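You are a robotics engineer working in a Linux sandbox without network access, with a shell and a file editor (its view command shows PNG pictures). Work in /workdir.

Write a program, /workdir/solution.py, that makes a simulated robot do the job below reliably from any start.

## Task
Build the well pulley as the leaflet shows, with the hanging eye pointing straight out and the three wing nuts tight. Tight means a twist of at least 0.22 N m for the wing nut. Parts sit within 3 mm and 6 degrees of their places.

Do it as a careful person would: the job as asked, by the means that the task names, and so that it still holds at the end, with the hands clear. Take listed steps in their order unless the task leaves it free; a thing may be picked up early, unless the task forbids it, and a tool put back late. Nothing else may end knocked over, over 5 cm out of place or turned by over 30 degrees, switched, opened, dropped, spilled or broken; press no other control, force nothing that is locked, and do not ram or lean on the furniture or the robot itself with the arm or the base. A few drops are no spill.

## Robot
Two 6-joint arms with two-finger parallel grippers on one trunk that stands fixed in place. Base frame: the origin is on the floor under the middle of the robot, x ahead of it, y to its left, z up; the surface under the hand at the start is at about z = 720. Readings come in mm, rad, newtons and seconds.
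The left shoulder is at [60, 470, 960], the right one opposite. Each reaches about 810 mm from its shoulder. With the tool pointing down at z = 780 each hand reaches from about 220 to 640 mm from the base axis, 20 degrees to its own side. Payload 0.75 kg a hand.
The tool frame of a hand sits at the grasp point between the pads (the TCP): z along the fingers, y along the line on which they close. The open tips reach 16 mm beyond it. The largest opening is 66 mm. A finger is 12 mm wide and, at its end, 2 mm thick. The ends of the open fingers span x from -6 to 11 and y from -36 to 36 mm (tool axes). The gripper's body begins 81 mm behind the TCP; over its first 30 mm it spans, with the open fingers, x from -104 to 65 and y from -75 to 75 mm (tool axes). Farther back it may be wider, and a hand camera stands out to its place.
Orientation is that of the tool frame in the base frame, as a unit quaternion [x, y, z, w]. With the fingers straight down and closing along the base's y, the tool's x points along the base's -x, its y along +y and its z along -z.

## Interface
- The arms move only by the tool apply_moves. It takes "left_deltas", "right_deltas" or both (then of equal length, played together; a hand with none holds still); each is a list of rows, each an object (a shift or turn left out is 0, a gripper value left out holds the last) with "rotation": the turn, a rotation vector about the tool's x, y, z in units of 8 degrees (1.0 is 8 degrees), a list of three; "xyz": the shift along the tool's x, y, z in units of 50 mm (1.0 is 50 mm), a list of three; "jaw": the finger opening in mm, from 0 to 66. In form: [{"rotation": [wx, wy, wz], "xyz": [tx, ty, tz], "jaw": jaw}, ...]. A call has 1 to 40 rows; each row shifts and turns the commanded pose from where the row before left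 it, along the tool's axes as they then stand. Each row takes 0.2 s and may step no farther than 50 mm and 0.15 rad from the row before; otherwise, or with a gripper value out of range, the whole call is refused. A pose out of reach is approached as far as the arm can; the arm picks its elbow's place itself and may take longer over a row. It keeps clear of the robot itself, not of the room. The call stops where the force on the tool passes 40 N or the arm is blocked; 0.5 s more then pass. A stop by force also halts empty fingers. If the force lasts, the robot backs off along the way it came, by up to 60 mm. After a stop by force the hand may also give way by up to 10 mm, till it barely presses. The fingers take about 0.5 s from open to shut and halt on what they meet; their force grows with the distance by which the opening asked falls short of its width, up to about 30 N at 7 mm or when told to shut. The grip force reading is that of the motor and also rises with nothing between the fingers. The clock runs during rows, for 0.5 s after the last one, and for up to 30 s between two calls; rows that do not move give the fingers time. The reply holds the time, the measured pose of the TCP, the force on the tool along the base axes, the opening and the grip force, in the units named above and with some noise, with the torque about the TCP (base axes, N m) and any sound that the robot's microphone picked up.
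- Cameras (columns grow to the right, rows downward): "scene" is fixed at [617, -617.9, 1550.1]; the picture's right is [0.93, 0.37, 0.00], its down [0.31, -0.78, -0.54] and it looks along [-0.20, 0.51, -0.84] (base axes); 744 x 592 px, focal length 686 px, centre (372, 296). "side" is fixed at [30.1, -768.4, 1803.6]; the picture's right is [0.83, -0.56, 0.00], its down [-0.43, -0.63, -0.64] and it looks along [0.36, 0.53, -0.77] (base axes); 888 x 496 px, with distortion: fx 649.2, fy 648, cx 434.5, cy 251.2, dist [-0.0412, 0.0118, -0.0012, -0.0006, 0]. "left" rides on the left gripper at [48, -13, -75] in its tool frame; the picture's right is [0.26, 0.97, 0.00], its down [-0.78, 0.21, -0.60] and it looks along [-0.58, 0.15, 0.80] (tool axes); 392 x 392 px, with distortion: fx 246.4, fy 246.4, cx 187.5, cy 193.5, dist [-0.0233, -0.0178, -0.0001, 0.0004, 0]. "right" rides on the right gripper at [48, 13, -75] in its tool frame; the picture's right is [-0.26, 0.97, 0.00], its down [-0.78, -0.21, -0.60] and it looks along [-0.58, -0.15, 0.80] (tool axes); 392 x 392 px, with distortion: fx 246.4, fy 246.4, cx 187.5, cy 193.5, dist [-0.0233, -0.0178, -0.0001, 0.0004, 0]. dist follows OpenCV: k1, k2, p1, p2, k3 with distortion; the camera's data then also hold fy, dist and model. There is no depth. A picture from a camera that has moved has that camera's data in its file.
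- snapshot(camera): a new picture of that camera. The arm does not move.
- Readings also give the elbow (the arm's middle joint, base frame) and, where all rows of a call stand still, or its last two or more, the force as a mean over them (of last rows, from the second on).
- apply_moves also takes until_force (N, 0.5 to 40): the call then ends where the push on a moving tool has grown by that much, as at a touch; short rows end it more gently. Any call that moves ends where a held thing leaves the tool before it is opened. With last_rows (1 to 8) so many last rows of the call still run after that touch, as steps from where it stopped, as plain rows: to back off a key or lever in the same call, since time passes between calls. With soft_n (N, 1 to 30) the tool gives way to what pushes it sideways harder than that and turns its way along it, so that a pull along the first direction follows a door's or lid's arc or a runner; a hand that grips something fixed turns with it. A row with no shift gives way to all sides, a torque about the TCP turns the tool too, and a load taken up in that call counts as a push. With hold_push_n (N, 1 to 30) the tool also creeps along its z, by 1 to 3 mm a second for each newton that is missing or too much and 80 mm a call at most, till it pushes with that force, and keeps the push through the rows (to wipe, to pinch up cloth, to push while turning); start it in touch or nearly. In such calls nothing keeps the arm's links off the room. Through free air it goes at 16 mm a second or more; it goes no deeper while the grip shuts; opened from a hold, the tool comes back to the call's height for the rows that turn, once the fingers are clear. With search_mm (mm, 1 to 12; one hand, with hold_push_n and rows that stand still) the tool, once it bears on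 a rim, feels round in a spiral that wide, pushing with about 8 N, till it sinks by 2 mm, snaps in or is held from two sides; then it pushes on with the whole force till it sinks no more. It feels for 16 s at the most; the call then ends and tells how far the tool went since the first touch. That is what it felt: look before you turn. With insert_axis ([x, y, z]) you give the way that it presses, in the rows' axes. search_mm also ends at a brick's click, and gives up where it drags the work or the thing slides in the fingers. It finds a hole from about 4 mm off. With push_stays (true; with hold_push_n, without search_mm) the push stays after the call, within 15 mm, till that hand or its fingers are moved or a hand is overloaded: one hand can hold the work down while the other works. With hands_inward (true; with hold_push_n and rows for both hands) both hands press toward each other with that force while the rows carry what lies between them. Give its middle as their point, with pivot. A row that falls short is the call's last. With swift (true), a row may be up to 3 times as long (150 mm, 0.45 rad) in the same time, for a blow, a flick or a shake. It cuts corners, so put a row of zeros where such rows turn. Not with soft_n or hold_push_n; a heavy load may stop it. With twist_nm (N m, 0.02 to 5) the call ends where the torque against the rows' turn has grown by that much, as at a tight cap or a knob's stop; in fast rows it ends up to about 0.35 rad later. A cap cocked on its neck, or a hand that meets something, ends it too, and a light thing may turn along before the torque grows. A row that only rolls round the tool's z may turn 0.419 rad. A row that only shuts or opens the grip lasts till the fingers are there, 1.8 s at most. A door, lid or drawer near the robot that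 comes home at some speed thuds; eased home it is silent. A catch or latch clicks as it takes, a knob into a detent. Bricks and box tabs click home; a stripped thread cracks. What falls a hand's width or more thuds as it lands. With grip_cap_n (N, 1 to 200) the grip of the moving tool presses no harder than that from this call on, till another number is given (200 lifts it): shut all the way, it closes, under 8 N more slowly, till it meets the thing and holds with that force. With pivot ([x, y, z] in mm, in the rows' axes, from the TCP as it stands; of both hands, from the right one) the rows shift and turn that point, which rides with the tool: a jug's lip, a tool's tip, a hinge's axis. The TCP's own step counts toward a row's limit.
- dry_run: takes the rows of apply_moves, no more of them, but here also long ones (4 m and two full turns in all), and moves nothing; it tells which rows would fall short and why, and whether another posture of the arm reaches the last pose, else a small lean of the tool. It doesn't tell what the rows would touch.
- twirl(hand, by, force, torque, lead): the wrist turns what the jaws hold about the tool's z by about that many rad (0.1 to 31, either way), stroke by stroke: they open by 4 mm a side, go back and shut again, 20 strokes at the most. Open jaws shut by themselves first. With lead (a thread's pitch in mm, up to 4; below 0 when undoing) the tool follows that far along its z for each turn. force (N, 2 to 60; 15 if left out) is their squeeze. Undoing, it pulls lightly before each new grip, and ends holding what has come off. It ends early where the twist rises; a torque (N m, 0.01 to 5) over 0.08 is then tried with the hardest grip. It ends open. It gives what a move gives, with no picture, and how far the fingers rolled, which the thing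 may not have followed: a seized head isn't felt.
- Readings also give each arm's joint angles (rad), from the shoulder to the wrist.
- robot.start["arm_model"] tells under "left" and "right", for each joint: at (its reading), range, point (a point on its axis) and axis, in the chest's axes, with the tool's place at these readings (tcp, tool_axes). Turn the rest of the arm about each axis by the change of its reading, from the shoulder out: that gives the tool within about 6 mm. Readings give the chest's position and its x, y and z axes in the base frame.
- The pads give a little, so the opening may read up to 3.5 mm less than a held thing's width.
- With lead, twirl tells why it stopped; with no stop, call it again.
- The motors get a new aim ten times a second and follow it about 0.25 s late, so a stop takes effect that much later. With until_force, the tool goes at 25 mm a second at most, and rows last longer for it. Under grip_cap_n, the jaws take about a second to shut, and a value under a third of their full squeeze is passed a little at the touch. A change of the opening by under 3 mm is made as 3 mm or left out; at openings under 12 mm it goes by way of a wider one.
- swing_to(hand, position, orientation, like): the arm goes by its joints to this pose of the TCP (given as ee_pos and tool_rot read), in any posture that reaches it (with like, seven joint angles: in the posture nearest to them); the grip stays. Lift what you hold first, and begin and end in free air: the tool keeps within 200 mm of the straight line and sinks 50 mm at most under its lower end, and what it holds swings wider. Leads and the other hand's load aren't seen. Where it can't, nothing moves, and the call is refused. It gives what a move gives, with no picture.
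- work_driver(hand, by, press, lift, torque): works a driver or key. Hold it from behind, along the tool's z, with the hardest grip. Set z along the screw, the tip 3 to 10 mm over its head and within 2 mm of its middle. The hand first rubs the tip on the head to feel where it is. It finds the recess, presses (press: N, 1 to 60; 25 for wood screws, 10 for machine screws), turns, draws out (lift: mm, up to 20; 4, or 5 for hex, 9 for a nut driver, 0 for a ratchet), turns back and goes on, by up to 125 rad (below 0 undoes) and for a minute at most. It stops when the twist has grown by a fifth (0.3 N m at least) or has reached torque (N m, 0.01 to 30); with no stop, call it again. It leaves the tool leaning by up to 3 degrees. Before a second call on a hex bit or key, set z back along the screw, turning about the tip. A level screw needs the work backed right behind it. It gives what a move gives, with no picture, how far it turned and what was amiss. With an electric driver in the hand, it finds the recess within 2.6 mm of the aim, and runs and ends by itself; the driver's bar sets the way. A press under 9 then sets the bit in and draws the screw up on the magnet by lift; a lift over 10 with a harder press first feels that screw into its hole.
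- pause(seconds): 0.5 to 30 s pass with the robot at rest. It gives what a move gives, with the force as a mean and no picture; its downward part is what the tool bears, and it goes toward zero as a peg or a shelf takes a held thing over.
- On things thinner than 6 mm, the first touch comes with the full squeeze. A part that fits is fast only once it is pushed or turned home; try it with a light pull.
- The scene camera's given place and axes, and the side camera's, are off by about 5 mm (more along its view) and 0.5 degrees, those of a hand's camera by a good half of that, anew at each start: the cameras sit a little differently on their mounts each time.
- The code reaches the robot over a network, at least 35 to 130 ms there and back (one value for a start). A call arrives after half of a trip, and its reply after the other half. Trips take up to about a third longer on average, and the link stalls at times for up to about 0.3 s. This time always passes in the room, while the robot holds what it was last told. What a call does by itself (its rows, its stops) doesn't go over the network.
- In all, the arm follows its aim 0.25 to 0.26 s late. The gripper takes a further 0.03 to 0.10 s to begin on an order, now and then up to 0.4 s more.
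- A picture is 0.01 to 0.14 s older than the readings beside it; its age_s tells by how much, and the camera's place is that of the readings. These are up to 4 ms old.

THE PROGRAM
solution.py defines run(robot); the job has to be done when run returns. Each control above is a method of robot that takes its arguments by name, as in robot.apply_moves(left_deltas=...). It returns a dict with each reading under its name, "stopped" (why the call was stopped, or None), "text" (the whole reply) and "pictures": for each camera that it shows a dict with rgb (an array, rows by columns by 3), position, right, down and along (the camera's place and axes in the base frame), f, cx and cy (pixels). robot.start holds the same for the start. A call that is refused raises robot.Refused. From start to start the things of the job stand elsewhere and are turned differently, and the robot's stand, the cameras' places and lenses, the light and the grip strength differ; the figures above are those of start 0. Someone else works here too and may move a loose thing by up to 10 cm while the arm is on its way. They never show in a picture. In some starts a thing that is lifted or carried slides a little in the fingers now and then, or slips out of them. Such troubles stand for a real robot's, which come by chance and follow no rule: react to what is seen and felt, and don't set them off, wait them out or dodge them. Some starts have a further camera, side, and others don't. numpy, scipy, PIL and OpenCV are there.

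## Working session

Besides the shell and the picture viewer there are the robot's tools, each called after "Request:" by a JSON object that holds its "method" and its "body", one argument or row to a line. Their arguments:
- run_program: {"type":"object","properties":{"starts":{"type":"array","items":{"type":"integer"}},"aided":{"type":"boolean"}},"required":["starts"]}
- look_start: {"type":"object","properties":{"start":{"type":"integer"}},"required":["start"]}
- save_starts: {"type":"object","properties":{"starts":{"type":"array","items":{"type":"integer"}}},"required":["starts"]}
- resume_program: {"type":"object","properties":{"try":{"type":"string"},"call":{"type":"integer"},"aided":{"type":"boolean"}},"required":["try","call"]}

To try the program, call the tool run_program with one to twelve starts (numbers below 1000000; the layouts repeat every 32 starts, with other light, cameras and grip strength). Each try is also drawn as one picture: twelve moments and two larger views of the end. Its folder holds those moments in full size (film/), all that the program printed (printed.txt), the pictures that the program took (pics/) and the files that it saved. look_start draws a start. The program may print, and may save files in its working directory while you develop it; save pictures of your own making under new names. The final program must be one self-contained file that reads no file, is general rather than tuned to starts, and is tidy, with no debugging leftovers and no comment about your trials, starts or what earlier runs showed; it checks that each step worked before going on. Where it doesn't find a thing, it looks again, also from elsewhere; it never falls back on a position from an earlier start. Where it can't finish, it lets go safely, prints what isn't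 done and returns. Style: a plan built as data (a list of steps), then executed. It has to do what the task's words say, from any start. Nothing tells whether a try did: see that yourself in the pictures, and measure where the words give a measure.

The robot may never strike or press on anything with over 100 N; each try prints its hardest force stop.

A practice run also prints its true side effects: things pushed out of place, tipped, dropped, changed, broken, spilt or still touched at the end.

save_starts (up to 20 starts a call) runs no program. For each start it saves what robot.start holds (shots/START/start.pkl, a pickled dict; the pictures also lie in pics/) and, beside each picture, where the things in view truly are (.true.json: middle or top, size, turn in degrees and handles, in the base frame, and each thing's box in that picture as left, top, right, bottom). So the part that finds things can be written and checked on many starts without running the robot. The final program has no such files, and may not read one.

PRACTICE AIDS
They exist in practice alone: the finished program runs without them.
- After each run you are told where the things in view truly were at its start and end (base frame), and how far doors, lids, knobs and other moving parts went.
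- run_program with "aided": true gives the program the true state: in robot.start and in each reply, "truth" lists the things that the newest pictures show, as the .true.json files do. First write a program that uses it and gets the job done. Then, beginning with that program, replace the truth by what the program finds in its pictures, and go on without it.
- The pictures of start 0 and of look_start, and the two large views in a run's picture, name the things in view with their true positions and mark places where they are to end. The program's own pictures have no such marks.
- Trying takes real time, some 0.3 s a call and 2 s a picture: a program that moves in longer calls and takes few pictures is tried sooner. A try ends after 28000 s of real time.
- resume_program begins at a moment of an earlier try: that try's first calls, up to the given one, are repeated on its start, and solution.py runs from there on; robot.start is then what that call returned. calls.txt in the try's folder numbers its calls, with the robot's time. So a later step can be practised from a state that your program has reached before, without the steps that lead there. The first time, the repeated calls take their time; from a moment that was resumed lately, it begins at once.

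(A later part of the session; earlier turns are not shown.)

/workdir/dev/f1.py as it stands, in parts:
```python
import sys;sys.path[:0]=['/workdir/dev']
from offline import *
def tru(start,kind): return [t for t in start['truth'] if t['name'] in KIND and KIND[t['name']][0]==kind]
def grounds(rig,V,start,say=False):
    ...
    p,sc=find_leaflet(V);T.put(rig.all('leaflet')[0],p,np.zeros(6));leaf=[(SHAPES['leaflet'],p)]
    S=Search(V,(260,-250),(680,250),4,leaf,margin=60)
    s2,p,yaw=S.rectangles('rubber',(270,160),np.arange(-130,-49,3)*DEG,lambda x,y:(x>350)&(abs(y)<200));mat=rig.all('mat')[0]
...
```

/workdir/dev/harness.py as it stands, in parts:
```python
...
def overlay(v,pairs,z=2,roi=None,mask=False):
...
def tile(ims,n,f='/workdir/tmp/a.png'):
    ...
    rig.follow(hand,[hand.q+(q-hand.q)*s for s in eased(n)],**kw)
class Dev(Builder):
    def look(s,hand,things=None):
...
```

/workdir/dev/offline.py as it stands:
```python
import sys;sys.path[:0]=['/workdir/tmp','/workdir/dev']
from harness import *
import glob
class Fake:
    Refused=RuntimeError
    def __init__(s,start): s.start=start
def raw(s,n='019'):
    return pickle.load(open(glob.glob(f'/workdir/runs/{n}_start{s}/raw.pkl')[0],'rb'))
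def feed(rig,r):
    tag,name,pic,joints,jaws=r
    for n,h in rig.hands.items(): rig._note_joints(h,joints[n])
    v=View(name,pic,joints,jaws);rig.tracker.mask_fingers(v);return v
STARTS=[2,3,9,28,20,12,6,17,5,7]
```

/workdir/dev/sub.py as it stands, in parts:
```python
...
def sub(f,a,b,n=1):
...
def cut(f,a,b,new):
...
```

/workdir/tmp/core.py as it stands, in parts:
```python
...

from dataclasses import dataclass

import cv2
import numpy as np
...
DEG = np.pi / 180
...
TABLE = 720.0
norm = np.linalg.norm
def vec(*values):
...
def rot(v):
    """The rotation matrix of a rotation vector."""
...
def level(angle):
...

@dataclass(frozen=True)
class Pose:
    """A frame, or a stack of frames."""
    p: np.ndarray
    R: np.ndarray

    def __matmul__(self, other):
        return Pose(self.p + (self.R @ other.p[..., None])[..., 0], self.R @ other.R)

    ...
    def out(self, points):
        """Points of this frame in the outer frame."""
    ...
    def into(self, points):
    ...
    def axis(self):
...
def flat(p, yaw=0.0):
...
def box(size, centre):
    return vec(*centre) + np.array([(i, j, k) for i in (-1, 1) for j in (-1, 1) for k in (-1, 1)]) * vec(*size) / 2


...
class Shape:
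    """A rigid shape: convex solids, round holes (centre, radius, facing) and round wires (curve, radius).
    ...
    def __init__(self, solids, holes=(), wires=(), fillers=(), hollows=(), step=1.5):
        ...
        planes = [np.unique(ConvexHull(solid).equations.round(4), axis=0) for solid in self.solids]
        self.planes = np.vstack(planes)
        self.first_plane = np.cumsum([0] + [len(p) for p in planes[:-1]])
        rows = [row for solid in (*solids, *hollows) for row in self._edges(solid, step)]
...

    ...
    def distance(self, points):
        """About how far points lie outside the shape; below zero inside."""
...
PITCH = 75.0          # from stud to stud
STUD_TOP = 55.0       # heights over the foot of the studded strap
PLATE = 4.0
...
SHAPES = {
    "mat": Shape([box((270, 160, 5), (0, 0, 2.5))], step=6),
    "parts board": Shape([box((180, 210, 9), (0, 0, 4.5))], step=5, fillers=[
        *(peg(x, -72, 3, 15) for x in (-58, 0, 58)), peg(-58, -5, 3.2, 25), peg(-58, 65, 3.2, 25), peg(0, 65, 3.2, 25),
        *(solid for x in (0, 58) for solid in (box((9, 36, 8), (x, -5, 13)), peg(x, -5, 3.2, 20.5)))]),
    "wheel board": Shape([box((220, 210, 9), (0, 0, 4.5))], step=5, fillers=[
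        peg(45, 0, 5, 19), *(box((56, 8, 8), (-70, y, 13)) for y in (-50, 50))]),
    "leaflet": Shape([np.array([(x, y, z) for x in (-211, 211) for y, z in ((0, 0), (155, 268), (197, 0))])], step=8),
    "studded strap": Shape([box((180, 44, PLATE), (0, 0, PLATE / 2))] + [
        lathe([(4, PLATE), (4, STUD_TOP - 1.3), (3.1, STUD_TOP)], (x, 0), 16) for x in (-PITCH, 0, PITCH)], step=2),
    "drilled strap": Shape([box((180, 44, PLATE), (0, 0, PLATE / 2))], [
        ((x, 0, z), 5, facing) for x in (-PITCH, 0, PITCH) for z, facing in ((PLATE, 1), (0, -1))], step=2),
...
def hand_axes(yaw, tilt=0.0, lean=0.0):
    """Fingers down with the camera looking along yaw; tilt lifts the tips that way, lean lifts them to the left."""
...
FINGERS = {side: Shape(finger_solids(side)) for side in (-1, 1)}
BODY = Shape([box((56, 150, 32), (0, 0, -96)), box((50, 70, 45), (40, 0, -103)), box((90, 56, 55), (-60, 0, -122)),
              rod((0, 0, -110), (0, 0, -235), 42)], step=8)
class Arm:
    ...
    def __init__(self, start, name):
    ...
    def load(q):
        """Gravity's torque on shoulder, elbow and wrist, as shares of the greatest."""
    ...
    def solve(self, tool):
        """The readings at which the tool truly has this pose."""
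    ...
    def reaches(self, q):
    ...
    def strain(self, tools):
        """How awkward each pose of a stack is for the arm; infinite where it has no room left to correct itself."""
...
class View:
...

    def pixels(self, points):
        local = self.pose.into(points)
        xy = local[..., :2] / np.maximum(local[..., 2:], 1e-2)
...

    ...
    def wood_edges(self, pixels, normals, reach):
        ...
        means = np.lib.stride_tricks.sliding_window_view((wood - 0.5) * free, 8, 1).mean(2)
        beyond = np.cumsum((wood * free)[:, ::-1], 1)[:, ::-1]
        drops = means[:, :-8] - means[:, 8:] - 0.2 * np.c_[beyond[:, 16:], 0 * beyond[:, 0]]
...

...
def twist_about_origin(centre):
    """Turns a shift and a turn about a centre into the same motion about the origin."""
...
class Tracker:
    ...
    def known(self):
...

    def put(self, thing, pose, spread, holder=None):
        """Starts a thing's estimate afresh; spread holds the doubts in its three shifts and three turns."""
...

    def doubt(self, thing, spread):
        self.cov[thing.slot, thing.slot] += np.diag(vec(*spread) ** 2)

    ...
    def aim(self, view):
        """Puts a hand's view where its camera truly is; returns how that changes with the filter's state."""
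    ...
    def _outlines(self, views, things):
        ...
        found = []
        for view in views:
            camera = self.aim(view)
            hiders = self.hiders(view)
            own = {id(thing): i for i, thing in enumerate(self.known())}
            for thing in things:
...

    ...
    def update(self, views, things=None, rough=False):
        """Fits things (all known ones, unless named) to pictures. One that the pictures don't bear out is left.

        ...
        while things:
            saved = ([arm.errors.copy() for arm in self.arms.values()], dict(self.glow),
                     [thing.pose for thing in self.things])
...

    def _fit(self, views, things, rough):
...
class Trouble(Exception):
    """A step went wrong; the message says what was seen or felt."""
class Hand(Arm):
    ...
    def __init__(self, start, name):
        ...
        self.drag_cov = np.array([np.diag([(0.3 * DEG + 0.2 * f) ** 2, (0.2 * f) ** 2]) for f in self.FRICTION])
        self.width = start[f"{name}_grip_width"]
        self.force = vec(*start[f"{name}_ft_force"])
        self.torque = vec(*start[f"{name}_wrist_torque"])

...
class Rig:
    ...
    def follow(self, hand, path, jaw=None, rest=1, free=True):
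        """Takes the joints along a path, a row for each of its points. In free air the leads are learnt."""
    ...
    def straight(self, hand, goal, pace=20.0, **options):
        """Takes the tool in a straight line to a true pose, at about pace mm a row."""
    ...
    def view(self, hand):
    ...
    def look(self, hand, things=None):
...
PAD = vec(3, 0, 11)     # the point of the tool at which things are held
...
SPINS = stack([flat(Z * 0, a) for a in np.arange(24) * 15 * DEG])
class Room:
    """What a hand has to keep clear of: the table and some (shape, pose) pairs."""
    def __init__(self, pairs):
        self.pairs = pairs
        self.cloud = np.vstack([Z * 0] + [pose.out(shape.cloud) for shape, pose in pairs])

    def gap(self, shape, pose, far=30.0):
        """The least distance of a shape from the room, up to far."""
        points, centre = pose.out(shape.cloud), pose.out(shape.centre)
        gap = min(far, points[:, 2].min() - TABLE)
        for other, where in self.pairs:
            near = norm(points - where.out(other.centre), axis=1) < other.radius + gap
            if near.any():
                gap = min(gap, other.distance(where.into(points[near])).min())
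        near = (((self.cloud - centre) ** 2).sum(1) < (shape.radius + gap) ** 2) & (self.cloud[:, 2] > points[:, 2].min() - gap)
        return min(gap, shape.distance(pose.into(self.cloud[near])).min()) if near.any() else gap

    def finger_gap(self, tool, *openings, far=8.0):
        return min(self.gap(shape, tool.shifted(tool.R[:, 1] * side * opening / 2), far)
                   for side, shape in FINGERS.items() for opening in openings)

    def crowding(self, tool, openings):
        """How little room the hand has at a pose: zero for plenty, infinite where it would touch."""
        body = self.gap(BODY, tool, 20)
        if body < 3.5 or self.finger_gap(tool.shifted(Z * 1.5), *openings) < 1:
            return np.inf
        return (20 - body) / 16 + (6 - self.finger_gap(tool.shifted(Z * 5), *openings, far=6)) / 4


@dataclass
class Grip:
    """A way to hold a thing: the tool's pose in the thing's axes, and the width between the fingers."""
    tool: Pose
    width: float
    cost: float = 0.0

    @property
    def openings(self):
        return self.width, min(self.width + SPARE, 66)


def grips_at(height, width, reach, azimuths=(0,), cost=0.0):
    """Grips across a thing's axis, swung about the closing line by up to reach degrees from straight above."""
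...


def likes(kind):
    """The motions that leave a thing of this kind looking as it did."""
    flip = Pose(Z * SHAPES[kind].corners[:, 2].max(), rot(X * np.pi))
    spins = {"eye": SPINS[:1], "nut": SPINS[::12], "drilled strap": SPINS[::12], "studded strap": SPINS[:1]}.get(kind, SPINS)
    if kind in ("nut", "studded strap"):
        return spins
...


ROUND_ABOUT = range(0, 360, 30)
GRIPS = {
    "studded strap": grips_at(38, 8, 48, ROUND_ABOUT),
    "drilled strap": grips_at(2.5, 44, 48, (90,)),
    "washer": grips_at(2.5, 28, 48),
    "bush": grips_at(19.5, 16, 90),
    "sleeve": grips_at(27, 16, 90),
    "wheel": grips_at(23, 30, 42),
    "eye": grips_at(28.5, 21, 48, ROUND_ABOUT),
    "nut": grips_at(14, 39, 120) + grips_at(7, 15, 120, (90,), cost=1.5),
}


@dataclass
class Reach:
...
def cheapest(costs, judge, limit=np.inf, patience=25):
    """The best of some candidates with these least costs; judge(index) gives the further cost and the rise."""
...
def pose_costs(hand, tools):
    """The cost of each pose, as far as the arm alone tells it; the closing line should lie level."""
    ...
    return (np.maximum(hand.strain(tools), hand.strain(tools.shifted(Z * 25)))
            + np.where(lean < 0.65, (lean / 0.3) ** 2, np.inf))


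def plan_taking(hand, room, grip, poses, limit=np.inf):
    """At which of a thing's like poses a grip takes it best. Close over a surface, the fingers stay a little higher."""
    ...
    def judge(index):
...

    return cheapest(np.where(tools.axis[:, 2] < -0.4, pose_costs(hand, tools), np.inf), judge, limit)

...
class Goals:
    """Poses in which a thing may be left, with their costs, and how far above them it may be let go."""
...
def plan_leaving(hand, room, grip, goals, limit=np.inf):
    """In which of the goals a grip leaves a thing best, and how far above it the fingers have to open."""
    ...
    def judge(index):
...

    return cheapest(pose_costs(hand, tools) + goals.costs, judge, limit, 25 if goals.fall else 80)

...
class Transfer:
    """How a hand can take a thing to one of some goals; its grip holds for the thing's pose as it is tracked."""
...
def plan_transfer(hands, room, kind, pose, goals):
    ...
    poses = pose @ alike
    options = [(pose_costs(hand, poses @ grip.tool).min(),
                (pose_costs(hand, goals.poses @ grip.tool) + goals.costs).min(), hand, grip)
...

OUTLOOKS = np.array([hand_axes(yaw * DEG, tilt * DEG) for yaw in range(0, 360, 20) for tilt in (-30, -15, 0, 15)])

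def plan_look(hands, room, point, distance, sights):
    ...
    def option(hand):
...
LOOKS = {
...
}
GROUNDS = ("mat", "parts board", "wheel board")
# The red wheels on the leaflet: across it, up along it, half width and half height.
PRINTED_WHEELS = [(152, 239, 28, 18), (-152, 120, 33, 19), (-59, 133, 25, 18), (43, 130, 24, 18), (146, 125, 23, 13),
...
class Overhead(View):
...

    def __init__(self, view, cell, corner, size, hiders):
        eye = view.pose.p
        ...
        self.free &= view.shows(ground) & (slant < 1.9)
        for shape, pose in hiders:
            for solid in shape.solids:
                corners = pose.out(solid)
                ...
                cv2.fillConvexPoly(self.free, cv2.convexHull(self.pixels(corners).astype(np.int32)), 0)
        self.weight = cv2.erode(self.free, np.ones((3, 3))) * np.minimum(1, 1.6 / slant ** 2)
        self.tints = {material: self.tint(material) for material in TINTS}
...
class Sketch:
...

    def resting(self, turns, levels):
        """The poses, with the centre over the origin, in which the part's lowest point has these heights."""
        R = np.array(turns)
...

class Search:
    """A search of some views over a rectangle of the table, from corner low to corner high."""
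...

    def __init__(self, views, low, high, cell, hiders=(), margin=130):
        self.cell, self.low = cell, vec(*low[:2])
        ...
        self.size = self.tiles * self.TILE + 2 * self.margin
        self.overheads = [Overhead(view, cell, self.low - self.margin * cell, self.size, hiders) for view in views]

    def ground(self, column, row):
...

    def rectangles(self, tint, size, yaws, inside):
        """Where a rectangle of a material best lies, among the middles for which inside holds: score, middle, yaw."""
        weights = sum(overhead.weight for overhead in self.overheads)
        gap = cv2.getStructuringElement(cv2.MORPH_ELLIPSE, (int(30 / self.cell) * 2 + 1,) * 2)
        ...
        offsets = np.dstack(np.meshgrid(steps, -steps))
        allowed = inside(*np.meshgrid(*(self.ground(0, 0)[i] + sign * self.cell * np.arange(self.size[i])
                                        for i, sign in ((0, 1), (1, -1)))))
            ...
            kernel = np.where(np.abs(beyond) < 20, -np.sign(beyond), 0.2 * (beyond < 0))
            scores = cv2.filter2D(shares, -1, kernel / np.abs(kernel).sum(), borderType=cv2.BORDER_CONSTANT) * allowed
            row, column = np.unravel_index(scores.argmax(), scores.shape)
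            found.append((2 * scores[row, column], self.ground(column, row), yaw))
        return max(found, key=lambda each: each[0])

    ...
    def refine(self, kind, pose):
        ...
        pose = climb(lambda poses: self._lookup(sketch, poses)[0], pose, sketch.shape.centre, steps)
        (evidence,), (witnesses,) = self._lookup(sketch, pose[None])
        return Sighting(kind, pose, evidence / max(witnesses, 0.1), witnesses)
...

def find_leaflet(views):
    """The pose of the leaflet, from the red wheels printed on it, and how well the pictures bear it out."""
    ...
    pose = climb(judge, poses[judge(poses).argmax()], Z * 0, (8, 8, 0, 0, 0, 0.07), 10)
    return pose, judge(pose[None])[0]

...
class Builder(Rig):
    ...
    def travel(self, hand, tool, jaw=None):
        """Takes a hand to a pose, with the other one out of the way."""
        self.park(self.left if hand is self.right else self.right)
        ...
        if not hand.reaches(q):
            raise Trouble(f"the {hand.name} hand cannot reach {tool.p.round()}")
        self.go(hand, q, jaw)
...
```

View /workdir/tmp/a.png

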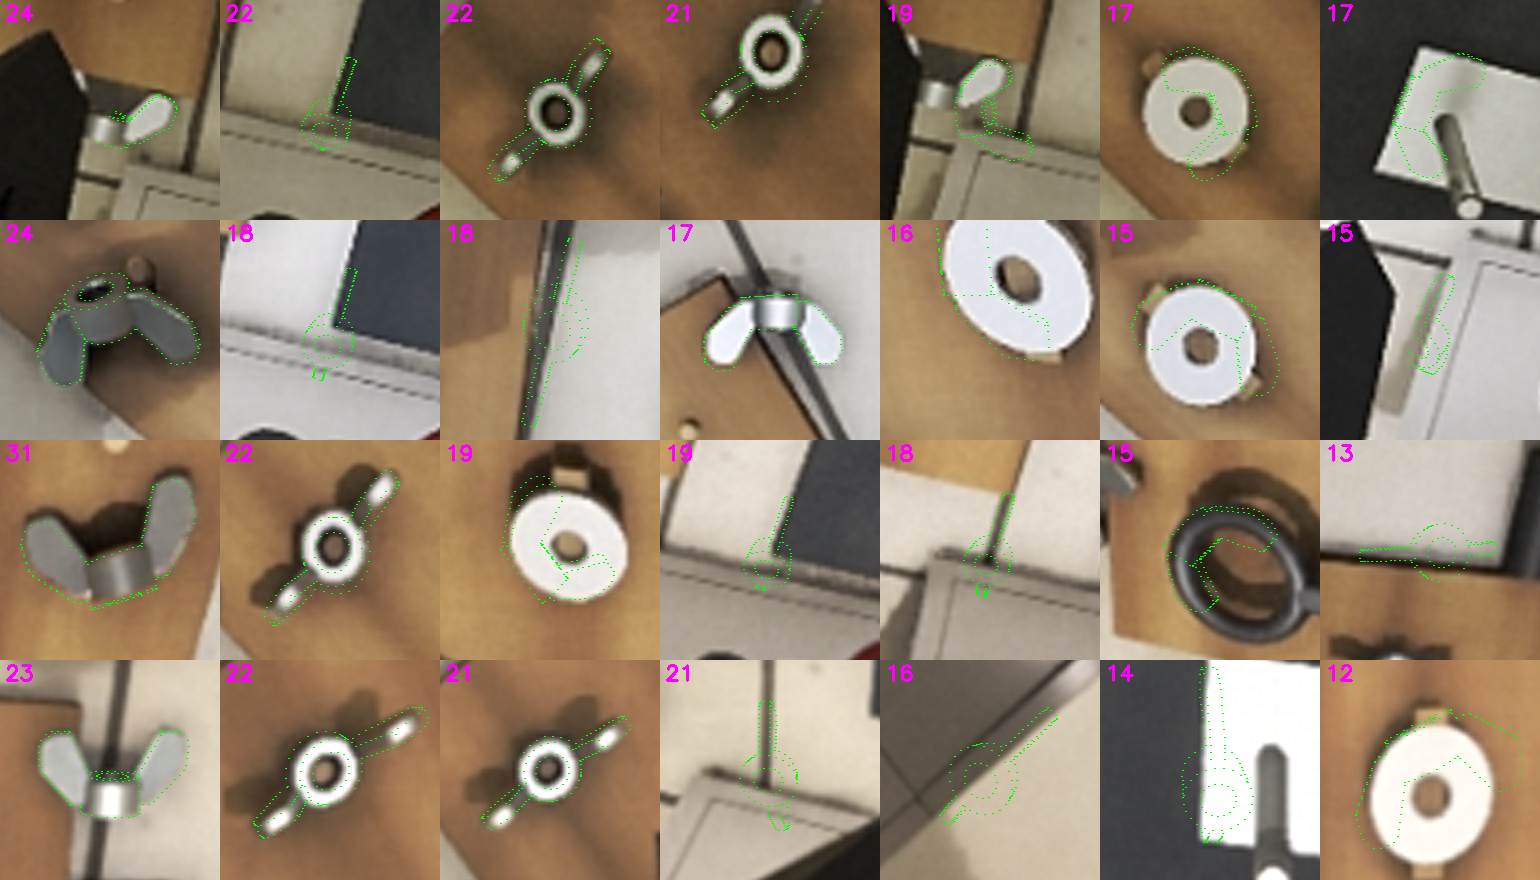

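```bash
cd /workdir; python3 - <<'E'
import sys;sys.path[:0]=['dev']
from sub import *
sub('p6','def __init__(self, view, cell, corner, size, hiders):','def __init__(self, view, cell, corner, size):')
cut('p6','        for shape, pose in hiders:\n            for solid','        self.weight = ','')
sub('p6','''    def pixels(self, points):
        offsets''','''    def cover(self, shape, pose):
        """Takes away the evidence that a known thing accounts for."""
        covered = np.zeros_like(self.free)
        for solid in shape.solids:
            corners = pose.out(solid)
            corners[:, 2] = np.minimum(corners[:, 2], self.pose.p[2] - 20)
            cv2.fillConvexPoly(covered, cv2.convexHull(np.rint(self.pixels(corners)).astype(np.int32)), 1)
        covered = cv2.dilate(covered, np.ones((3, 3))) > 0
        self.layers[:, covered] = -12 * self.weight[covered]
        for tint in self.tints.values():
            tint[covered] = 0

    def pixels(self, points):
        offsets''')
sub('p6','def __init__(self, views, low, high, cell, hiders=(), margin=130):','def __init__(self, views, low, high, cell, margin=130):')
sub('p6',"self.size, hiders) for view in views]\n",'''self.size) for view in views]
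        self.taken = []

    def cover(self, shape, pose):
        self.taken.append((shape, pose))
        for overhead in self.overheads:
            overhead.cover(shape, pose)
''')
cut('p6','@dataclass\nclass Sighting','class Search','''@dataclass
class Sighting:
    """A pose at which pictures seem to show a part, and how clearly they do."""
    pose: Pose
    merit: float


''')
cut('p6','        (evidence,), (witnesses,)','def find_leaflet','''        # A straight edge or a plain patch bears out a shifted pose as well; a part doesn't.
        shifted = pose.shifted(np.array([Z * 0] + [level(a) * 0.35 * sketch.shape.radius for a in np.arange(24) * 15 * DEG]))
        evidence, witnesses = self._lookup(sketch, Pose(shifted.p, np.tile(pose.R, (25, 1, 1))))
        return Sighting(pose, (evidence[0] - 0.6 * max(evidence[1:].max(), 0)) / (witnesses[0] + 1))

    def sightings(self, kind, count, levels=(1, 8, 16)):
        """The likeliest places of a kind of part, best first."""
        sketch, found = SKETCHES[kind], []
        for pose in self._sweep(sketch, sketch.resting(sketch.rests, levels))[:6 * count]:
            if len(found) < count and not overlaps(kind, pose, self.taken + [(sketch.shape, each.pose) for each in found]):
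                found.append(self.refine(kind, pose))
        return sorted(found, key=lambda sighting: -sighting.merit)


def overlaps(kind, pose, pairs):
    """Whether a part at a pose would take up the place of one of some (shape, pose) pairs."""
    own, core = SHAPES[kind], pose.out(SKETCHES[kind].core)
    return any((shape.distance(where.into(core)) < 1.5).mean() > 0.3
               or shape is own and norm((where.out(own.centre) - pose.out(own.centre))[:2]) < 0.6 * min(own.radius, 25)
               for shape, where in pairs)


''')
sub('/workdir/dev/f1.py',"S=Search(V,(260,-250),(680,250),4,leaf,margin=60)","S=Search(V,(260,-250),(680,250),4,margin=60);S.cover(*leaf[0])")
E
cat src/p*.py > tmp/core.py
cat > dev/f2.py <<'E'
import sys;sys.path[:0]=['/workdir/dev']
from f1 import *
HOME={'studded strap':('mat',(110,150)),'drilled strap':('wheel board',(130,150)),'wheel':('wheel board',(130,150))}
def job(s):
    start,R,err=raw(s);rig=Builder(Fake(start));V=[feed(rig,r) for r in R[:14]]
    print(s,end='');grounds(rig,V,start);SS={};t0=time.time()
    for kind in LOOKS:
        g,half=HOME.get(kind,('parts board',(160,150)));c=rig.all(g)[0].pose.p[:2]
        if g not in SS:
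            SS[g]=Search(V,c-half,c+half,1.5)
            for th in rig.tracker.known():
                if th.kind not in GROUNDS: SS[g].cover(th.shape,th.pose)
        T=tru(start,kind);F=SS[g].sightings(kind,2*len(T)+3);out=[];free=list(rig.all(kind))
        for f in F:
            if overlaps(kind,f.pose,SS[g].taken): continue
            c=f.pose.out(SHAPES[kind].centre if kind!='eye' else vec(29,0,17.5));t=min(T,key=lambda t:norm(c-t['centre']));d=norm(c-t['centre'])
            out.append(('*' if d<16 else '')+'%.0f'%(100*f.merit)+('(t%.0f:%.0f)'%(f.pose.tilt/DEG,t['tilt']) if d<16 and abs(f.pose.tilt/DEG-t['tilt'])>8 else ''))
            if free: rig.tracker.put(free.pop(),f.pose,(1,1,1,.05,.05,.05));SS[g].cover(SHAPES[kind],f.pose)
        print('',kind[:4],*out[:len(T)+1],end=';')
    print('%.0fs'%(time.time()-t0))
for s in map(int,sys.argv[1:]): job(s)
E
python3 dev/f2.py 2 3 9 28 20 > tmp/o1 2>&1 & python3 dev/f2.py 12 6 17 5 7 > tmp/o2 2>&1; wait; cat tmp/o1 tmp/o2
```

```text
2 stud *31 11; dril *33 13; whee *35 -2; eye *25 3; wash *33 *27 12; bush *6 4; slee 11 *10(t103:90); nut *24 *22 *14(t173:163) *13(t126:117);18s
3 stud *33 10; dril *29 15; whee *38 9; eye *16 5; wash *33 *31 13; bush *20 10; slee *19 9; nut *22 *20 *15 7;20s
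9 stud *31 9; dril *33 11; whee *36 -4; eye *30 *8; wash *34 *34 8; bush *31 12; slee *29 11; nut *22 *21 *20(t92:117) 10;21s
28 stud *38 8; dril *33 13; whee *38 -3; eye *33 6; wash *36 *34 6; bush *23 13; slee *29 14; nut *27 *21 *21 8;18s
20 stud *25 9; dril *30 14; whee *36 -2; eye *34 11; wash *35 *33 8; bush *30 8; slee *22 11; nut *23 *18(t78:87) *12(t106:90) 10;18s
12 stud *34 8; dril *30 12; whee *36 -6; eye *19 14; wash *35 *34 8; bush *15 7; slee *15 11; nut *31 *21 9 8;19s
6 stud *34 9; dril *34 17; whee *36 -2; eye *28 12; wash *34 *31(t16:0) 8; bush *26 9; slee *20 12; nut *23 *22 *21 8;19s
17 stud *37 10; dril *26 11; whee *36 -4; eye *22 11; wash *34 *28 7; bush *29 8; slee *22 8; nut *26 *25 *18 6;20s
5 stud *34 6; dril *31 10; whee *39 -2; eye *27 7; wash *29 *29 10; bush *37 14; slee *36 15; nut *23 *21 14 *11;18s
7 stud *33 8; dril *31 13; whee *35 -3; eye *27 7; wash *29 *27 7; bush *27 11; slee *24 15; nut *21 *20 9 6;17s
```

```bash
cd /workdir; python3 - <<'E'
import sys;sys.path[:0]=['/workdir/dev']
from offline import *
from truths import truth
st=pickle.load(open('shots/0/start.pkl','rb'));rig=Builder(Fake(st))
T=np.arange(0,50,1.)
def table(h):
    D=np.arange(400,860,4.);out=[]
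    for d in D:
        P=Pose(np.tile(h.shoulder*(1,1,0)+X*d+Z*775,(len(T),1)),np.array([hand_axes(0,t*DEG) for t in T]));P=Pose(P.p-P.R@(Z*16),P.R)
        ok=np.isfinite(h.strain(P))&np.isfinite(h.strain(P.shifted(Z*25)));out.append(T[ok.argmax()] if ok.any() else 99)
    return D,np.array(out)
D,TT=table(rig.right);print(list(zip(D[45::6].astype(int).tolist(),TT[45::6].tolist())))
def tilt(h,p): return np.interp(norm((p-h.shoulder)[...,:2],axis=-1),D,TT)
seen=set()
for s in range(32):
    m=[t for t in truth(s) if 'mat' in t['name']][0];M=flat(m['centre'],m['yaw']*DEG)
    def ev(B):
        P=B.out(np.outer((-75,0,75),X));r,l=tilt(rig.right,P),tilt(rig.left,P);return r,l
    best=None
    for a in range(-40,41,5):
        for x in range(-60,61,4):
            for y in range(-70,71,4):
                B=flat((x,y,0),a*DEG);E=B.out(np.outer((-75,75),X))
                if (abs(E[:,:2])>(125,68)).any(): continue
                r,l=ev(M@B);c=np.minimum(r,l).max()+.3*r.max()+.2*l[1]+.05*abs(a)
                if best is None or c<best[0]: best=(c,a,x,y,r,l)
    if norm(M.p[:2]-(300,0))>190: print(s,M.p[:2],'as is R,L',*[x.astype(int) for x in ev(M)],'best',best[1:4],*[x.astype(int) for x in best[4:]])
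E
```

```text
[(580, 0.0), (604, 4.0), (628, 10.0), (652, 17.0), (676, 23.0), (700, 30.0), (724, 39.0), (748, 99.0), (772, 99.0), (796, 99.0), (820, 99.0), (844, 99.0)]
0 [557. -28.] as is R,L [36 20  7] [16 30 99] best (0, 8, -66) [20  5  0] [ 5 20 39]
2 [565. -25.] as is R,L [39 22  9] [18 32 99] best (0, 12, -66) [21  7  0] [ 7 21 41]
4 [554. -31.] as is R,L [34 19  6] [17 30 99] best (0, 8, -66) [19  4  0] [ 5 20 39]
5 [515. -25.] as is R,L [27 12  0] [ 7 22 41] best (0, 20, -66) [11  0  0] [ 0 14 32]
7 [533. -90.] as is R,L [17  4  0] [22 43 99] best (0, 28, -66) [0 0 0] [17 36 99]
8 [515.  25.] as is R,L [41 22  7] [ 0 12 27] best (0, 48, -66) [16  1  0] [ 0 10 27]
9 [515.  25.] as is R,L [41 22  7] [ 0 12 27] best (0, 48, -66) [16  1  0] [ 0 10 27]
12 [515.  75.] as is R,L [99 33 17] [ 0  3 17] best (0, 44, -66) [28 11  0] [ 0  0 14]
13 [496. -35.] as is R,L [21  7  0] [ 5 20 40] best (0, 24, -66) [5 0 0] [ 0 14 33]
17 [547. -39.] as is R,L [28 16  5] [14 31 99] best (0, -4, -66) [15  2  0] [ 3 19 41]
18 [524. -37.] as is R,L [24 11  0] [10 26 99] best (0, -4, -66) [12  0  0] [ 0 14 33]
22 [507. -29.] as is R,L [24 10  0] [ 6 21 41] best (0, 20, -66) [9 0 0] [ 0 14 32]
23 [565. -25.] as is R,L [39 22  9] [18 32 99] best (0, 12, -66) [21  7  0] [ 7 21 41]
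24 [515. -25.] as is R,L [27 12  0] [ 7 22 41] best (0, 20, -66) [11  0  0] [ 0 14 32]
25 [565.  25.] as is R,L [99 32 18] [ 9 22 39] best (0, 48, -66) [24  9  0] [ 4 19 36]
27 [515. -25.] as is R,L [27 12  0] [ 7 22 41] best (0, 20, -66) [11  0  0] [ 0 14 32]
28 [493.  12.] as is R,L [30 15  2] [ 0 10 27] best (0, 48, -66) [8 0 0] [ 0 11 29]
```

```bash
cd /workdir; python3 - <<'E'
import sys;sys.path[:0]=['dev']
from sub import *
# tracker
cut('p3','    def put(self','    def doubt','''    def put(self, thing, pose, spread, holder=None, seen_by=None):
        """Starts a thing's estimate afresh; spread holds the doubts in its three shifts and three turns.

        A loose thing also shares the errors of the view that it was seen by.
        """
        thing.pose, thing.holder = pose, holder
        shared = np.zeros((6, len(self.cov)))
        if seen_by is not None:
            shared = twist_about_origin(-pose.out(thing.shape.centre)) @ self.aim(seen_by) * (vec(*spread) > 0.002)[:, None]
        self.cov[thing.slot, :] = shared @ self.cov
        self.cov[:, thing.slot] = self.cov[thing.slot, :].T
        self.cov[thing.slot, thing.slot] = shared @ self.cov @ shared.T + np.diag(vec(*spread) ** 2)

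    def state(self):
        return ([arm.errors.copy() for arm in self.arms.values()], dict(self.glow), self.cov.copy(),
                [thing.pose for thing in self.things])

    def restore(self, state):
        errors, glow, cov, poses = state
        self.glow, self.cov = dict(glow), cov.copy()
        for arm, saved in zip(self.arms.values(), errors):
            arm.errors = saved.copy()
        for thing, pose in zip(self.things, poses):
            thing.pose = pose

''')
cut('p3','            saved = ([arm.errors','        for view in views:\n            self.aim(view)\n\n    def _fit','''            saved = self.state()
            self.cov = self._fit(views, things, rough)
            doubted = [thing for thing in things if thing.shown > 0 and thing.support < 0.3]
            if not doubted:
                break
            self.restore(saved)
            things = [thing for thing in things if thing not in doubted]
''')
# shapes
sub('p1','''    "studded strap": Shape(''','''    "clutter": Shape([np.array([(x, y, z) for x in (-300, 300) for y, z in ((0, 0), (60, 150), (300, 150), (300, 0))])],
                     step=10),
    "studded strap": Shape(''')
sub('p1',"        self.planes = np.vstack(planes)\n","        self.planes, self.planes_by_solid = np.vstack(planes), planes\n")
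sub('p4','''        self.width = start[f"{name}_grip_width"]
''','''        self.width = self.gripped = start[f"{name}_grip_width"]
        self.sent, self.travel = np.zeros(6, bool), 0.0     # the joints that the last move sent, and its length
''')
# planning
sub('p5','''        self.cloud = np.vstack([Z * 0] + [pose.out(shape.cloud) for shape, pose in pairs])
''','''        self.cloud = np.vstack([Z * 0] + [pose.out(shape.cloud) for shape, pose in pairs])

    CELL, CORNER, CELLS = 2.0, vec(150, -850), (400, 850)

    def _cells(self, points):
        cells = np.rint((points[..., :2] - self.CORNER) / self.CELL).astype(int)
        return tuple(np.clip(cells[..., i], 0, self.CELLS[i] - 1) for i in (0, 1))

    @cached_property
    def relief(self):
        """The height of the room over a grid on the table."""
        relief = np.full(self.CELLS, TABLE)
        for shape, pose in self.pairs:
            for solid, planes in zip(shape.solids, shape.planes_by_solid):
                window = tuple(slice(cells.min(), cells.max() + 1) for cells in self._cells(pose.out(solid)))
                places = np.moveaxis(np.mgrid[window], 0, -1) * self.CELL + self.CORNER - pose.p[:2]
                normals = planes[:, :3] @ pose.R.T
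                upward = normals[:, 2] > 0
                limits = -(places @ normals[:, :2].T + planes[:, 3]) / (normals[:, 2] + np.where(upward, 1e-6, -1e-6))
                top, bottom = limits[..., upward].min(-1), limits[..., ~upward].max(-1)
                relief[window] = np.maximum(relief[window], np.where(top > bottom, top + pose.p[2], 0))
        return relief

    def height(self, points):
        return self.relief[self._cells(points)]

    def rough_costs(self, hand, tools, grip, fall=0.0):
        """The costs of many poses of a hand; infinite also where its body or open fingers lie well in the relief."""
        costs = pose_costs(hand, tools)
        some = np.flatnonzero(np.isfinite(costs))
        fingers = [shape.cloud[::9] + Y * side * grip.openings[1] / 2 for side, shape in FINGERS.items()]
        for probes, least in ((np.vstack(fingers), -4), (BODY.cloud[::4], 3)):
            points = probes @ tools.R[some].transpose(0, 2, 1) + tools.p[some, None]
            fits = (points[..., 2] + fall - self.height(points)).min(1, initial=np.inf) > least
            costs[some[~fits]], some = np.inf, some[fits]
        return costs
''')
sub('p1','from dataclasses import dataclass\n','from dataclasses import dataclass\nfrom functools import cached_property\n')
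cut('p5','def grips_at(','def likes(','''def grips_at(kind, height, width, reach, azimuths=(0,), cost=0.0):
    """Grips across a thing's axis, swung about the closing line by up to reach degrees from straight above."""
    own = Room([(SHAPES[kind], flat(Z * 1000))])
    turns = [hand_axes((azimuth + 90) * DEG, swing_by * DEG) for azimuth in azimuths for swing_by in range(-reach, reach + 1, 6)]
    grips = [Grip(Pose(Z * height - R @ PAD, R), width, cost) for R in turns]
    return [grip for grip in grips if own.finger_gap(grip.tool.shifted(Z * 1000), width + 4, far=1) > 0.3]


''')
sub('p5','''    spins = {"eye": SPINS[:1], "nut": SPINS[::12], "drilled strap": SPINS[::12], "studded strap": SPINS[:1]}.get(kind, SPINS)
''','''    spins = SPINS[::{"eye": 24, "studded strap": 24, "nut": 12, "drilled strap": 12, "wheel": 6}.get(kind, 1)]
''')
cut('p5','GRIPS = {','@dataclass\nclass Reach','''GRIPS = {
    "studded strap": grips_at("studded strap", 38, 8, 42, ROUND_ABOUT),
    "drilled strap": grips_at("drilled strap", 2.5, 44, 48, (90,)),
    "washer": grips_at("washer", 2.5, 28, 48),
    "bush": grips_at("bush", 19.5, 16, 90),
    "sleeve": grips_at("sleeve", 27, 16, 90),
    "wheel": grips_at("wheel", 23, 30, 42, range(0, 90, 15)),
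    "eye": grips_at("eye", 28.5, 21, 60, ROUND_ABOUT),
    "nut": grips_at("nut", 14, 39, 180) + grips_at("nut", 7, 15, 48, (90,), cost=1.5),
}


''')
sub('p5','return cheapest(np.where(tools.axis[:, 2] < -0.4, pose_costs(hand, tools), np.inf), judge, limit)','return cheapest(room.rough_costs(hand, tools, grip, 2), judge, limit)')
sub('p5','return cheapest(pose_costs(hand, tools) + goals.costs, judge, limit, 25 if goals.fall else 80)','return cheapest(room.rough_costs(hand, tools, grip, goals.fall) + goals.costs, judge, limit)')
sub('p5','''            + np.where(lean < 0.65, (lean / 0.3) ** 2, np.inf))''','''            + np.where((lean < 0.65) & (tools.axis[:, 2] < -0.45), (lean / 0.3) ** 2, np.inf))''')
cut('p5','    options = [(pose_costs(hand, poses','OUTLOOKS = ','''    options = [(grip.cost + pose_costs(hand, poses @ grip.tool).min(), hand, grip) for hand in hands for grip in GRIPS[kind]]
    best, limit = None, 12.0
    for least, hand, grip in sorted(options, key=lambda option: option[0]):
        least_leave = (pose_costs(hand, goals.poses @ grip.tool) + goals.costs).min(initial=np.inf) if least < limit else 0
        take = least + least_leave < limit and plan_taking(hand, room, grip, poses, limit - grip.cost - least_leave)
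        leave = take and plan_leaving(hand, room, grip, goals, limit - grip.cost - take.cost)
        if leave:
            best = Transfer(grip.cost + take.cost + leave.cost, hand, alike[take.index], grip, take.rise)
            limit = best.cost - 0.05
    return best


def free_spots(room, grounds, radius):
    """Points on the mat and the boards with level, free ground about them."""
    around = np.array([Z * 0] + [level(a) * r for r in np.arange(radius + 6, 0, -4) for a in np.arange(0, 6.28, 4 / r)])
    under = np.array([level(a) * 17 for a in np.arange(8) * np.pi / 4])
    spots = []
    for shape, pose in grounds:
        x, y, z = shape.solids[0].max(0)
        for spot in pose.out(np.array([(a, b, z) for a in np.arange(20 - x, x, 20) for b in np.arange(20 - y, y, 20)])):
            if room.height(spot + around).max() < spot[2] + 1.5 and room.height(spot + under).min() > spot[2] - 1.5:
                spots.append(spot)
    return np.array(spots).reshape(-1, 3)


def goals_at(spots, kind, tilts):
    """The poses of a thing on spots, turned any way and tilted about its x; tilts maps degrees to costs."""
    shape = SHAPES[kind]
    R = np.vstack([SPINS.R @ rot(X * tilt * DEG) for tilt in tilts])
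    offsets = -R @ shape.centre - np.outer((R[:, 2] @ (shape.corners - shape.centre).T).min(1), Z)
    poses = Pose((spots[:, None] + offsets).reshape(-1, 3), np.tile(R, (len(spots), 1, 1)))
    return Goals(poses, np.tile(np.repeat(vec(*tilts.values()), len(SPINS.p)), len(spots)), 1.5)


''')
# finder
sub('p6','''
    def resting(self''','''        leans = [rot(vec(x, y, 0) * DEG) for x in (-18, 0, 18) for y in (-18, 0, 18)] if self.shape.radius < 50 else [np.eye(3)]
        self.leanings = [rest @ lean for rest in self.rests for lean in leans]

    def resting(self''')
sub('p6','def sightings(self, kind, count, levels=(1, 8, 16)):\n        """The likeliest places of a kind of part, best first."""','def sightings(self, kind, count, levels, leaning=False):\n        """The likeliest poses of a kind of part with its lowest point about so high over the table, best first."""')
sub('p6','sketch.resting(sketch.rests, levels)','sketch.resting(sketch.leanings if leaning else sketch.rests, levels)')
sub('p6','GROUNDS = ("mat", "parts board", "wheel board")\n','GROUNDS = {"mat": "rubber", "parts board": "wood", "wheel board": "wood"}\n')
cut('p6','    def rectangles(','        weights = sum','''    def find_ground(self, kind, low_y, high_y):
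        """The likeliest pose of the mat or a board between two values of y, and how well the pictures bear it out."""
        tint, size = GROUNDS[kind], np.ptp(SHAPES[kind].corners, axis=0)[:2]
''')
cut('p6','        allowed = inside(','            beyond = ','''        ys = self.ground(0, 0)[1] - self.cell * np.arange(self.size[1])[:, None]
        found = []
        for yaw in np.arange(-135, -44, 3) * DEG:
''')
sub('p6','vec(*size) / 2','size / 2')
sub('p6','borderType=cv2.BORDER_CONSTANT) * allowed\n','borderType=cv2.BORDER_CONSTANT)\n            scores *= (ys > low_y) & (ys < high_y)\n')
sub('p6','''            found.append((2 * scores[row, column], self.ground(column, row), yaw))
        return max(found, key=lambda each: each[0])''','''            found.append(Sighting(flat(self.ground(column, row) + Z * TABLE, yaw), 2 * scores[row, column]))
        return max(found, key=lambda sighting: sighting.merit)''')
sub('p6','    return pose, judge(pose[None])[0]','    return Sighting(pose, judge(pose[None])[0])')
E
git init -q . 2>/dev/null; mv src/p7_actions.py tmp/old_p7.py
cat > src/p7_scout.py <<'E'


KINDS = ["mat", "parts board", "wheel board", "leaflet", "studded strap", "drilled strap", "wheel", "eye", "washer",
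         "washer", "bush", "sleeve", "nut", "nut", "nut"]
HOMES = {"mat": KINDS[4:5], "wheel board": KINDS[5:7], "parts board": KINDS[7:]}
# Places from which the left hand surveys the table (the right one mirrors them): x, y, yaw and tilt in degrees.
RASTERS = [[(410, 430, -10, -5), (440, 290, 30, -5), (320, 270, -20, -5), (320, 110, 10, -5), (440, 120, -30, -5),
            (390, 150, -25, 22)],
           [(310, 430, 20, -5), (450, 380, -50, -10), (380, 250, 0, 10), (450, 190, 50, -10), (340, 40, -10, 5),
            (420, 60, 0, 22)]]
WORK_AREA = vec(250, -540), vec(690, 520)
LOW_LEVELS, HIGH_LEVELS = (1, 8, 16), (25, 35, 47)
PLAIN = 0.12        # the merit from which a sighting counts


class Scout(Rig):
    """Moves the hands about the room and finds the things in it."""

    def __init__(self, robot):
        super().__init__(robot, KINDS)
        self.mat, self.parts_board, self.wheel_board, self.leaflet, self.base = self.tracker.things[:5]

    def all(self, kind):
        return [thing for thing in self.tracker.things if thing.kind == kind]

    def held(self, hand):
        return next((thing for thing in self.tracker.known() if thing.holder is hand), None)

    def room(self, *without):
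        """The known things. Beyond them to both sides, the table is taken to be cluttered."""
        things = [thing for thing in self.tracker.known() if not isinstance(thing.holder, Hand)]
        pairs = [(thing.shape, self.where(thing)) for thing in things if thing not in without]
        for side, board in ((1, self.wheel_board), (-1, self.parts_board)):
            if board.pose is not None:
                edge = max(side * board.pose.p[1] + 90, *(side * self.where(thing).p[1] for thing in things)) + 110
                pairs.append((SHAPES["clutter"], flat((board.pose.p[0] + 200, side * edge, TABLE), np.pi * (side < 0))))
        return Room(pairs)

    # Moving about

    def go(self, hand, q, jaw=None):
        thing = self.held(hand)
        self.follow(hand, plan_way(hand, self.room(), q, thing and (thing.shape, thing.pose)), jaw)

    def park(self, hand):
        home = vec(0.25 if hand is self.right else -0.25, -0.25, 2.0, 0, 1.35, 0)
        if np.abs(hand.q - home).max() > 0.15:
            self.go(hand, home)

    def travel(self, hand, tool, jaw=None):
        """Takes a hand to a pose, with the other one out of the way."""
        self.park(self.left if hand is self.right else self.right)
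        q = hand.solve(tool)
        if not hand.reaches(q):
            raise Trouble(f"the {hand.name} hand cannot reach {tool.p.round()}")
        self.go(hand, q, jaw)

    def rise(self, hand, height):
        """Lifts a hand straight up, and draws it in where the arm would come out straight."""
        goal = hand.tool.shifted(Z * height)
        for _ in range(12):
            if hand.reaches(hand.solve(goal)):
                break
            goal = goal.shifted(-Z * height / 20 - 2 * level(hand.q[0]))
        self.straight(hand, goal, 6)

    # Finding

    def look_at(self, points, distance, but=None, hands=None):
        """Pictures of some points, each from another side; they also correct what is known of the other things."""
        views, sights = [], []
        for point in points:
            hand, tool, sight = plan_look(hands or self.hands.values(), self.room(but), point, distance, sights[-2:])
            if hand is not None:
                self.travel(hand, tool, None if self.held(hand) else 66)
                views.append(self.look(hand, [thing for thing in self.tracker.known() if thing is not but]))
                sights.append(sight)
        return views

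    def look_over(self, centre, but=None):
        corners = [vec(centre[0] + x, centre[1] + y, TABLE + 10) for x, y in ((-70, -70), (70, -70), (70, 70), (-70, 70), (0, 0))]
        return self.look_at(corners, 215, but)

    def raster(self, number):
        views = []
        for hand, side in ((self.left, 1), (self.right, -1)):
            for x, y, yaw, tilt in RASTERS[number % len(RASTERS)]:
                self.travel(hand, Pose(vec(x, side * y, 930), hand_axes(side * yaw * DEG, tilt * DEG)), 66)
                views.append(self.view(hand))
        return views

    def search(self, views, low, high, cell, but=None):
        search = Search(views, low, high, cell)
        for thing in self.tracker.known():
            if thing is not but and thing.kind not in GROUNDS:
                search.cover(thing.shape, self.where(thing))
        return search

    def find_grounds(self, views):
        """Finds the boards, which calibrate the arms, and then the leaflet and the mat."""
        def accept(thing, sighting, least, doubt):
            if sighting.merit < least:
                raise Trouble(f"the {thing.kind} is not to be seen")
            self.tracker.put(thing, sighting.pose, vec(doubt, doubt, 0.1, 0.001, 0.001, doubt / 180))

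        search = Search(views, *WORK_AREA, 4, 60)
        accept(self.parts_board, search.find_ground("parts board", -500, -50), 0.3, 20)
        accept(self.wheel_board, search.find_ground("wheel board", 50, 500), 0.3, 20)
        self.tracker.update(views, [self.parts_board, self.wheel_board], rough=True)
        if min(self.parts_board.support, self.wheel_board.support) < 0.6:
            raise Trouble("the pictures do not agree on where the boards are")
        accept(self.leaflet, find_leaflet(views), 0.7, 0)
        search = Search(views, *WORK_AREA, 4, 60)
        search.cover(self.leaflet.shape, self.leaflet.pose)
        accept(self.mat, search.find_ground("mat", -200, 200), 0.3, 8)
        for name in ("right", "left"):
            self.tracker.update([view for view in views if view.name == name], [self.mat])
        self.tracker.update(views, [])
        accept(self.leaflet, find_leaflet(views), 0.7, 0)

    def adopt(self, thing, pose, views):
        """Starts to track a thing that has been sighted."""
        spread = vec(1, 1, 1, *[1.2 / thing.shape.radius] * 3)
        if thing is self.base:
            pose = pose @ flat(Z * 0, np.pi * (pose.yaw > 0))
            if self.on_mat(pose):
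                pose, spread[2:5] = flat((*pose.p[:2], TABLE + 5), pose.yaw), (0.1, 0.001, 0.001)
        self.tracker.put(thing, pose, spread, seen_by=min(views, key=lambda view: norm(view.pose.p - pose.p)))

    def on_mat(self, pose):
        ends = self.mat.pose.into(pose.out(np.outer((-PITCH, PITCH), X)))
        return bool(np.all(np.abs(ends[:, :2]) < (132, 75)) and pose.tilt < 3 * DEG and pose.p[2] < TABLE + 8.5)

    def find_parts(self, things, views, low, high, levels=LOW_LEVELS):
        """Searches pictures for those of some things that are missing."""
        search = self.search(views, low, high, 1.5)
        for kind in dict.fromkeys(thing.kind for thing in things):
            missing = [thing for thing in things if thing.kind == kind and thing.pose is None]
            for sighting in search.sightings(kind, 2 * len(missing) + 3, levels) if missing else []:
                if missing and sighting.merit > PLAIN and not overlaps(kind, sighting.pose, search.taken):
                    self.adopt(missing.pop(), sighting.pose, views)
                    search.cover(SHAPES[kind], sighting.pose)

    def survey(self):
        """Finds the mat, the boards, the leaflet and the parts about them."""
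        for number in range(3):
            views = self.raster(number)
            saved = self.tracker.state()
            try:
                self.find_grounds(views)
                break
            except Trouble:
                self.tracker.restore(saved)
                if number == 2:
                    raise
        for home, kinds in HOMES.items():
            centre = self.all(home)[0].pose.p
            near = views + (self.look_over(centre) if home == "parts board" else [])
            self.tracker.update(views, [])
            self.find_parts([thing for thing in self.tracker.things if thing.kind in kinds], near,
                            centre - (165, 165, 0), centre + (165, 165, 0))

    def inspect(self, thing):
        """Looks closely where a loose thing is thought to be, and takes its pose anew. False if it isn't there."""
        centre, radius = thing.pose.out(thing.shape.centre), thing.shape.radius
        lowest = thing.pose.out(thing.shape.corners)[:, 2].min() - TABLE
        views = []
        for count in (2, 1):
            views += self.look_at([centre] * (len(views) + count), 130 + radius, thing)[len(views):]
            if not views:
                break
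            search = self.search(views, centre - 23, centre + 23, 0.75 if radius < 30 else 1.5, thing)
            found = search.sightings(thing.kind, 4, [max(lowest + change, 0) for change in (-4, 1)], leaning=True)
            if found and found[0].merit > 1.3 * PLAIN:
                self.adopt(thing, found[0].pose, views)
                self.tracker.update(views, [thing])
                if thing.support > 0.4:
                    return True
        thing.pose = None
        return False

    def locate(self, thing):
        """Makes sure where a loose thing is: where it was last seen, near there or anywhere on the table."""
        last = None if thing.pose is None else thing.pose.p
        if last is not None and self.inspect(thing):
            return
        for number in range(last is None, 3):
            views = self.raster(number) if number else self.look_over(last)
            area = WORK_AREA if number else (last - 165, last + 165)
            for levels in (LOW_LEVELS, HIGH_LEVELS):
                for sighting in self.search(views, *area, 1.5).sightings(thing.kind, 6, levels)[:2]:
                    if sighting.merit > 0.7 * PLAIN:
                        self.adopt(thing, sighting.pose, views)
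                        if self.inspect(thing):
                            return
        raise Trouble(f"the {thing.kind} is nowhere to be seen")
E
cat src/p*.py > tmp/core.py; sed -i 's/^class Dev(Builder)/Builder=globals().get("Builder",Scout)\nclass Dev(Builder)/' dev/harness.py
cat > dev/f4.py <<'E'
import sys;sys.path[:0]=['/workdir/dev']
from offline import *
ims=[]
for s in map(int,sys.argv[1:]):
    start,R,err=raw(s);rig=Builder(Fake(start));V=[feed(rig,r) for r in R[:14]];rig.find_grounds(V);print(s,end=' ')
    for home,kinds in HOMES.items():
        c=rig.all(home)[0].pose.p;rig.find_parts([t for t in rig.tracker.things if t.kind in kinds and t.kind not in('nut','bush','sleeve','eye')],V,c-165,c+165)
    for i in range(14,len(R)-2,3):
        kind,c=R[i][0];c=vec(*c);W=[]
        for r in R[i:i+2]: v=feed(rig,r);rig.tracker.update([v]);W.append(v)
        th=rig.all(kind)[0];t0=time.time();S=rig.search(W,c-23,c+23,.75 if th.shape.radius<30 else 1.5);F=S.sightings(kind,4,(0,5,9),True);f=F[0]
        rig.adopt(th,f.pose,W);rig.tracker.update(W,[th]);t=[t for t in start['truth'] if tuple(t['centre'])==tuple(c)][0]
        print('%s %.0f s%.2f t%.0f:%.0f;'%(kind[:3],100*f.merit,th.support,th.pose.tilt/DEG,t['tilt']),end=' ')
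        if abs(th.pose.tilt/DEG-t['tilt'])>6 and kind=='nut' or th.support<.55: ims+=[overlay(v,[(th.shape,th.pose)],2,(c,100)) for v in W]
        th.pose=None
    print('%.1fs'%(time.time()-t0))
if ims: tile(ims,8,'/workdir/tmp/%s.png'%('a' if sys.argv[1]=='2' else 'b'))
E
python3 dev/f4.py 2 3 9 28 20 > tmp/o1 2>&1 & python3 dev/f4.py 6 17 5 7 > tmp/o2 2>&1; wait; cat tmp/o1 tmp/o2
```

```text
2 bus 21 s0.88 t93:90; sle 18 s0.82 t89:90; eye 20 s0.83 t19:19; nut 16 s0.59 t172:163; nut 26 s0.88 t117:117; nut 24 s0.73 t111:117; 1.3s
3 nut 13 s0.73 t120:117; nut 21 s0.69 t14:0; nut 22 s0.70 t8:0; 1.3s
9 nut 24 s0.76 t118:117; nut 16 s0.71 t6:0; nut 20 s0.66 t14:0; 1.2s
28 nut 23 s0.78 t118:117; nut 19 s0.68 t3:0; nut 30 s0.89 t118:117; 1.3s
20 sle 24 s0.89 t90:90; nut 19 s0.72 t85:87; nut 25 s0.78 t93:90; nut 29 s0.85 t118:117; 1.3s
6 sle 26 s0.85 t91:90; eye 22 s0.78 t17:19; nut 20 s0.53 t71:89; nut 27 s0.80 t6:0; nut 24 s0.78 t6:0; 1.3s
17 sle 21 s0.91 t90:90; nut 29 s0.79 t117:117; nut 17 s0.62 t4:0; nut 28 s0.85 t117:117; 1.3s
5 nut 17 s0.75 t162:163; nut 22 s0.77 t4:0; nut 26 s0.80 t6:0; 1.3s
7 nut 19 s0.73 t133:132; nut 21 s0.76 t4:0; nut 18 s0.76 t3:0; 1.3s
```

```bash
cd /workdir; ls src tmp/*.png; wc -l src/*; rm -rf .git; cat tmp/o1 tmp/o2 | head -3
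```

```text
tmp/a.png
tmp/b.png
tmp/leaf.png
tmp/m0.png
tmp/m1.png
tmp/m2.png
tmp/m3.png
tmp/m4.png

src:
p1_geometry.py
p2_arm.py
p3_vision.py
p4_motion.py
p5_planning.py
p6_finding.py
p7_scout.py
  300 src/p1_geometry.py
  126 src/p2_arm.py
  400 src/p3_vision.py
  189 src/p4_motion.py
  277 src/p5_planning.py
  263 src/p6_finding.py
  196 src/p7_scout.py
 1751 total
2 bus 21 s0.88 t93:90; sle 18 s0.82 t89:90; eye 20 s0.83 t19:19; nut 16 s0.59 t172:163; nut 26 s0.88 t117:117; nut 24 s0.73 t111:117; 1.3s
3 nut 13 s0.73 t120:117; nut 21 s0.69 t14:0; nut 22 s0.70 t8:0; 1.3s
9 nut 24 s0.76 t118:117; nut 16 s0.71 t6:0; nut 20 s0.66 t14:0; 1.2s
```

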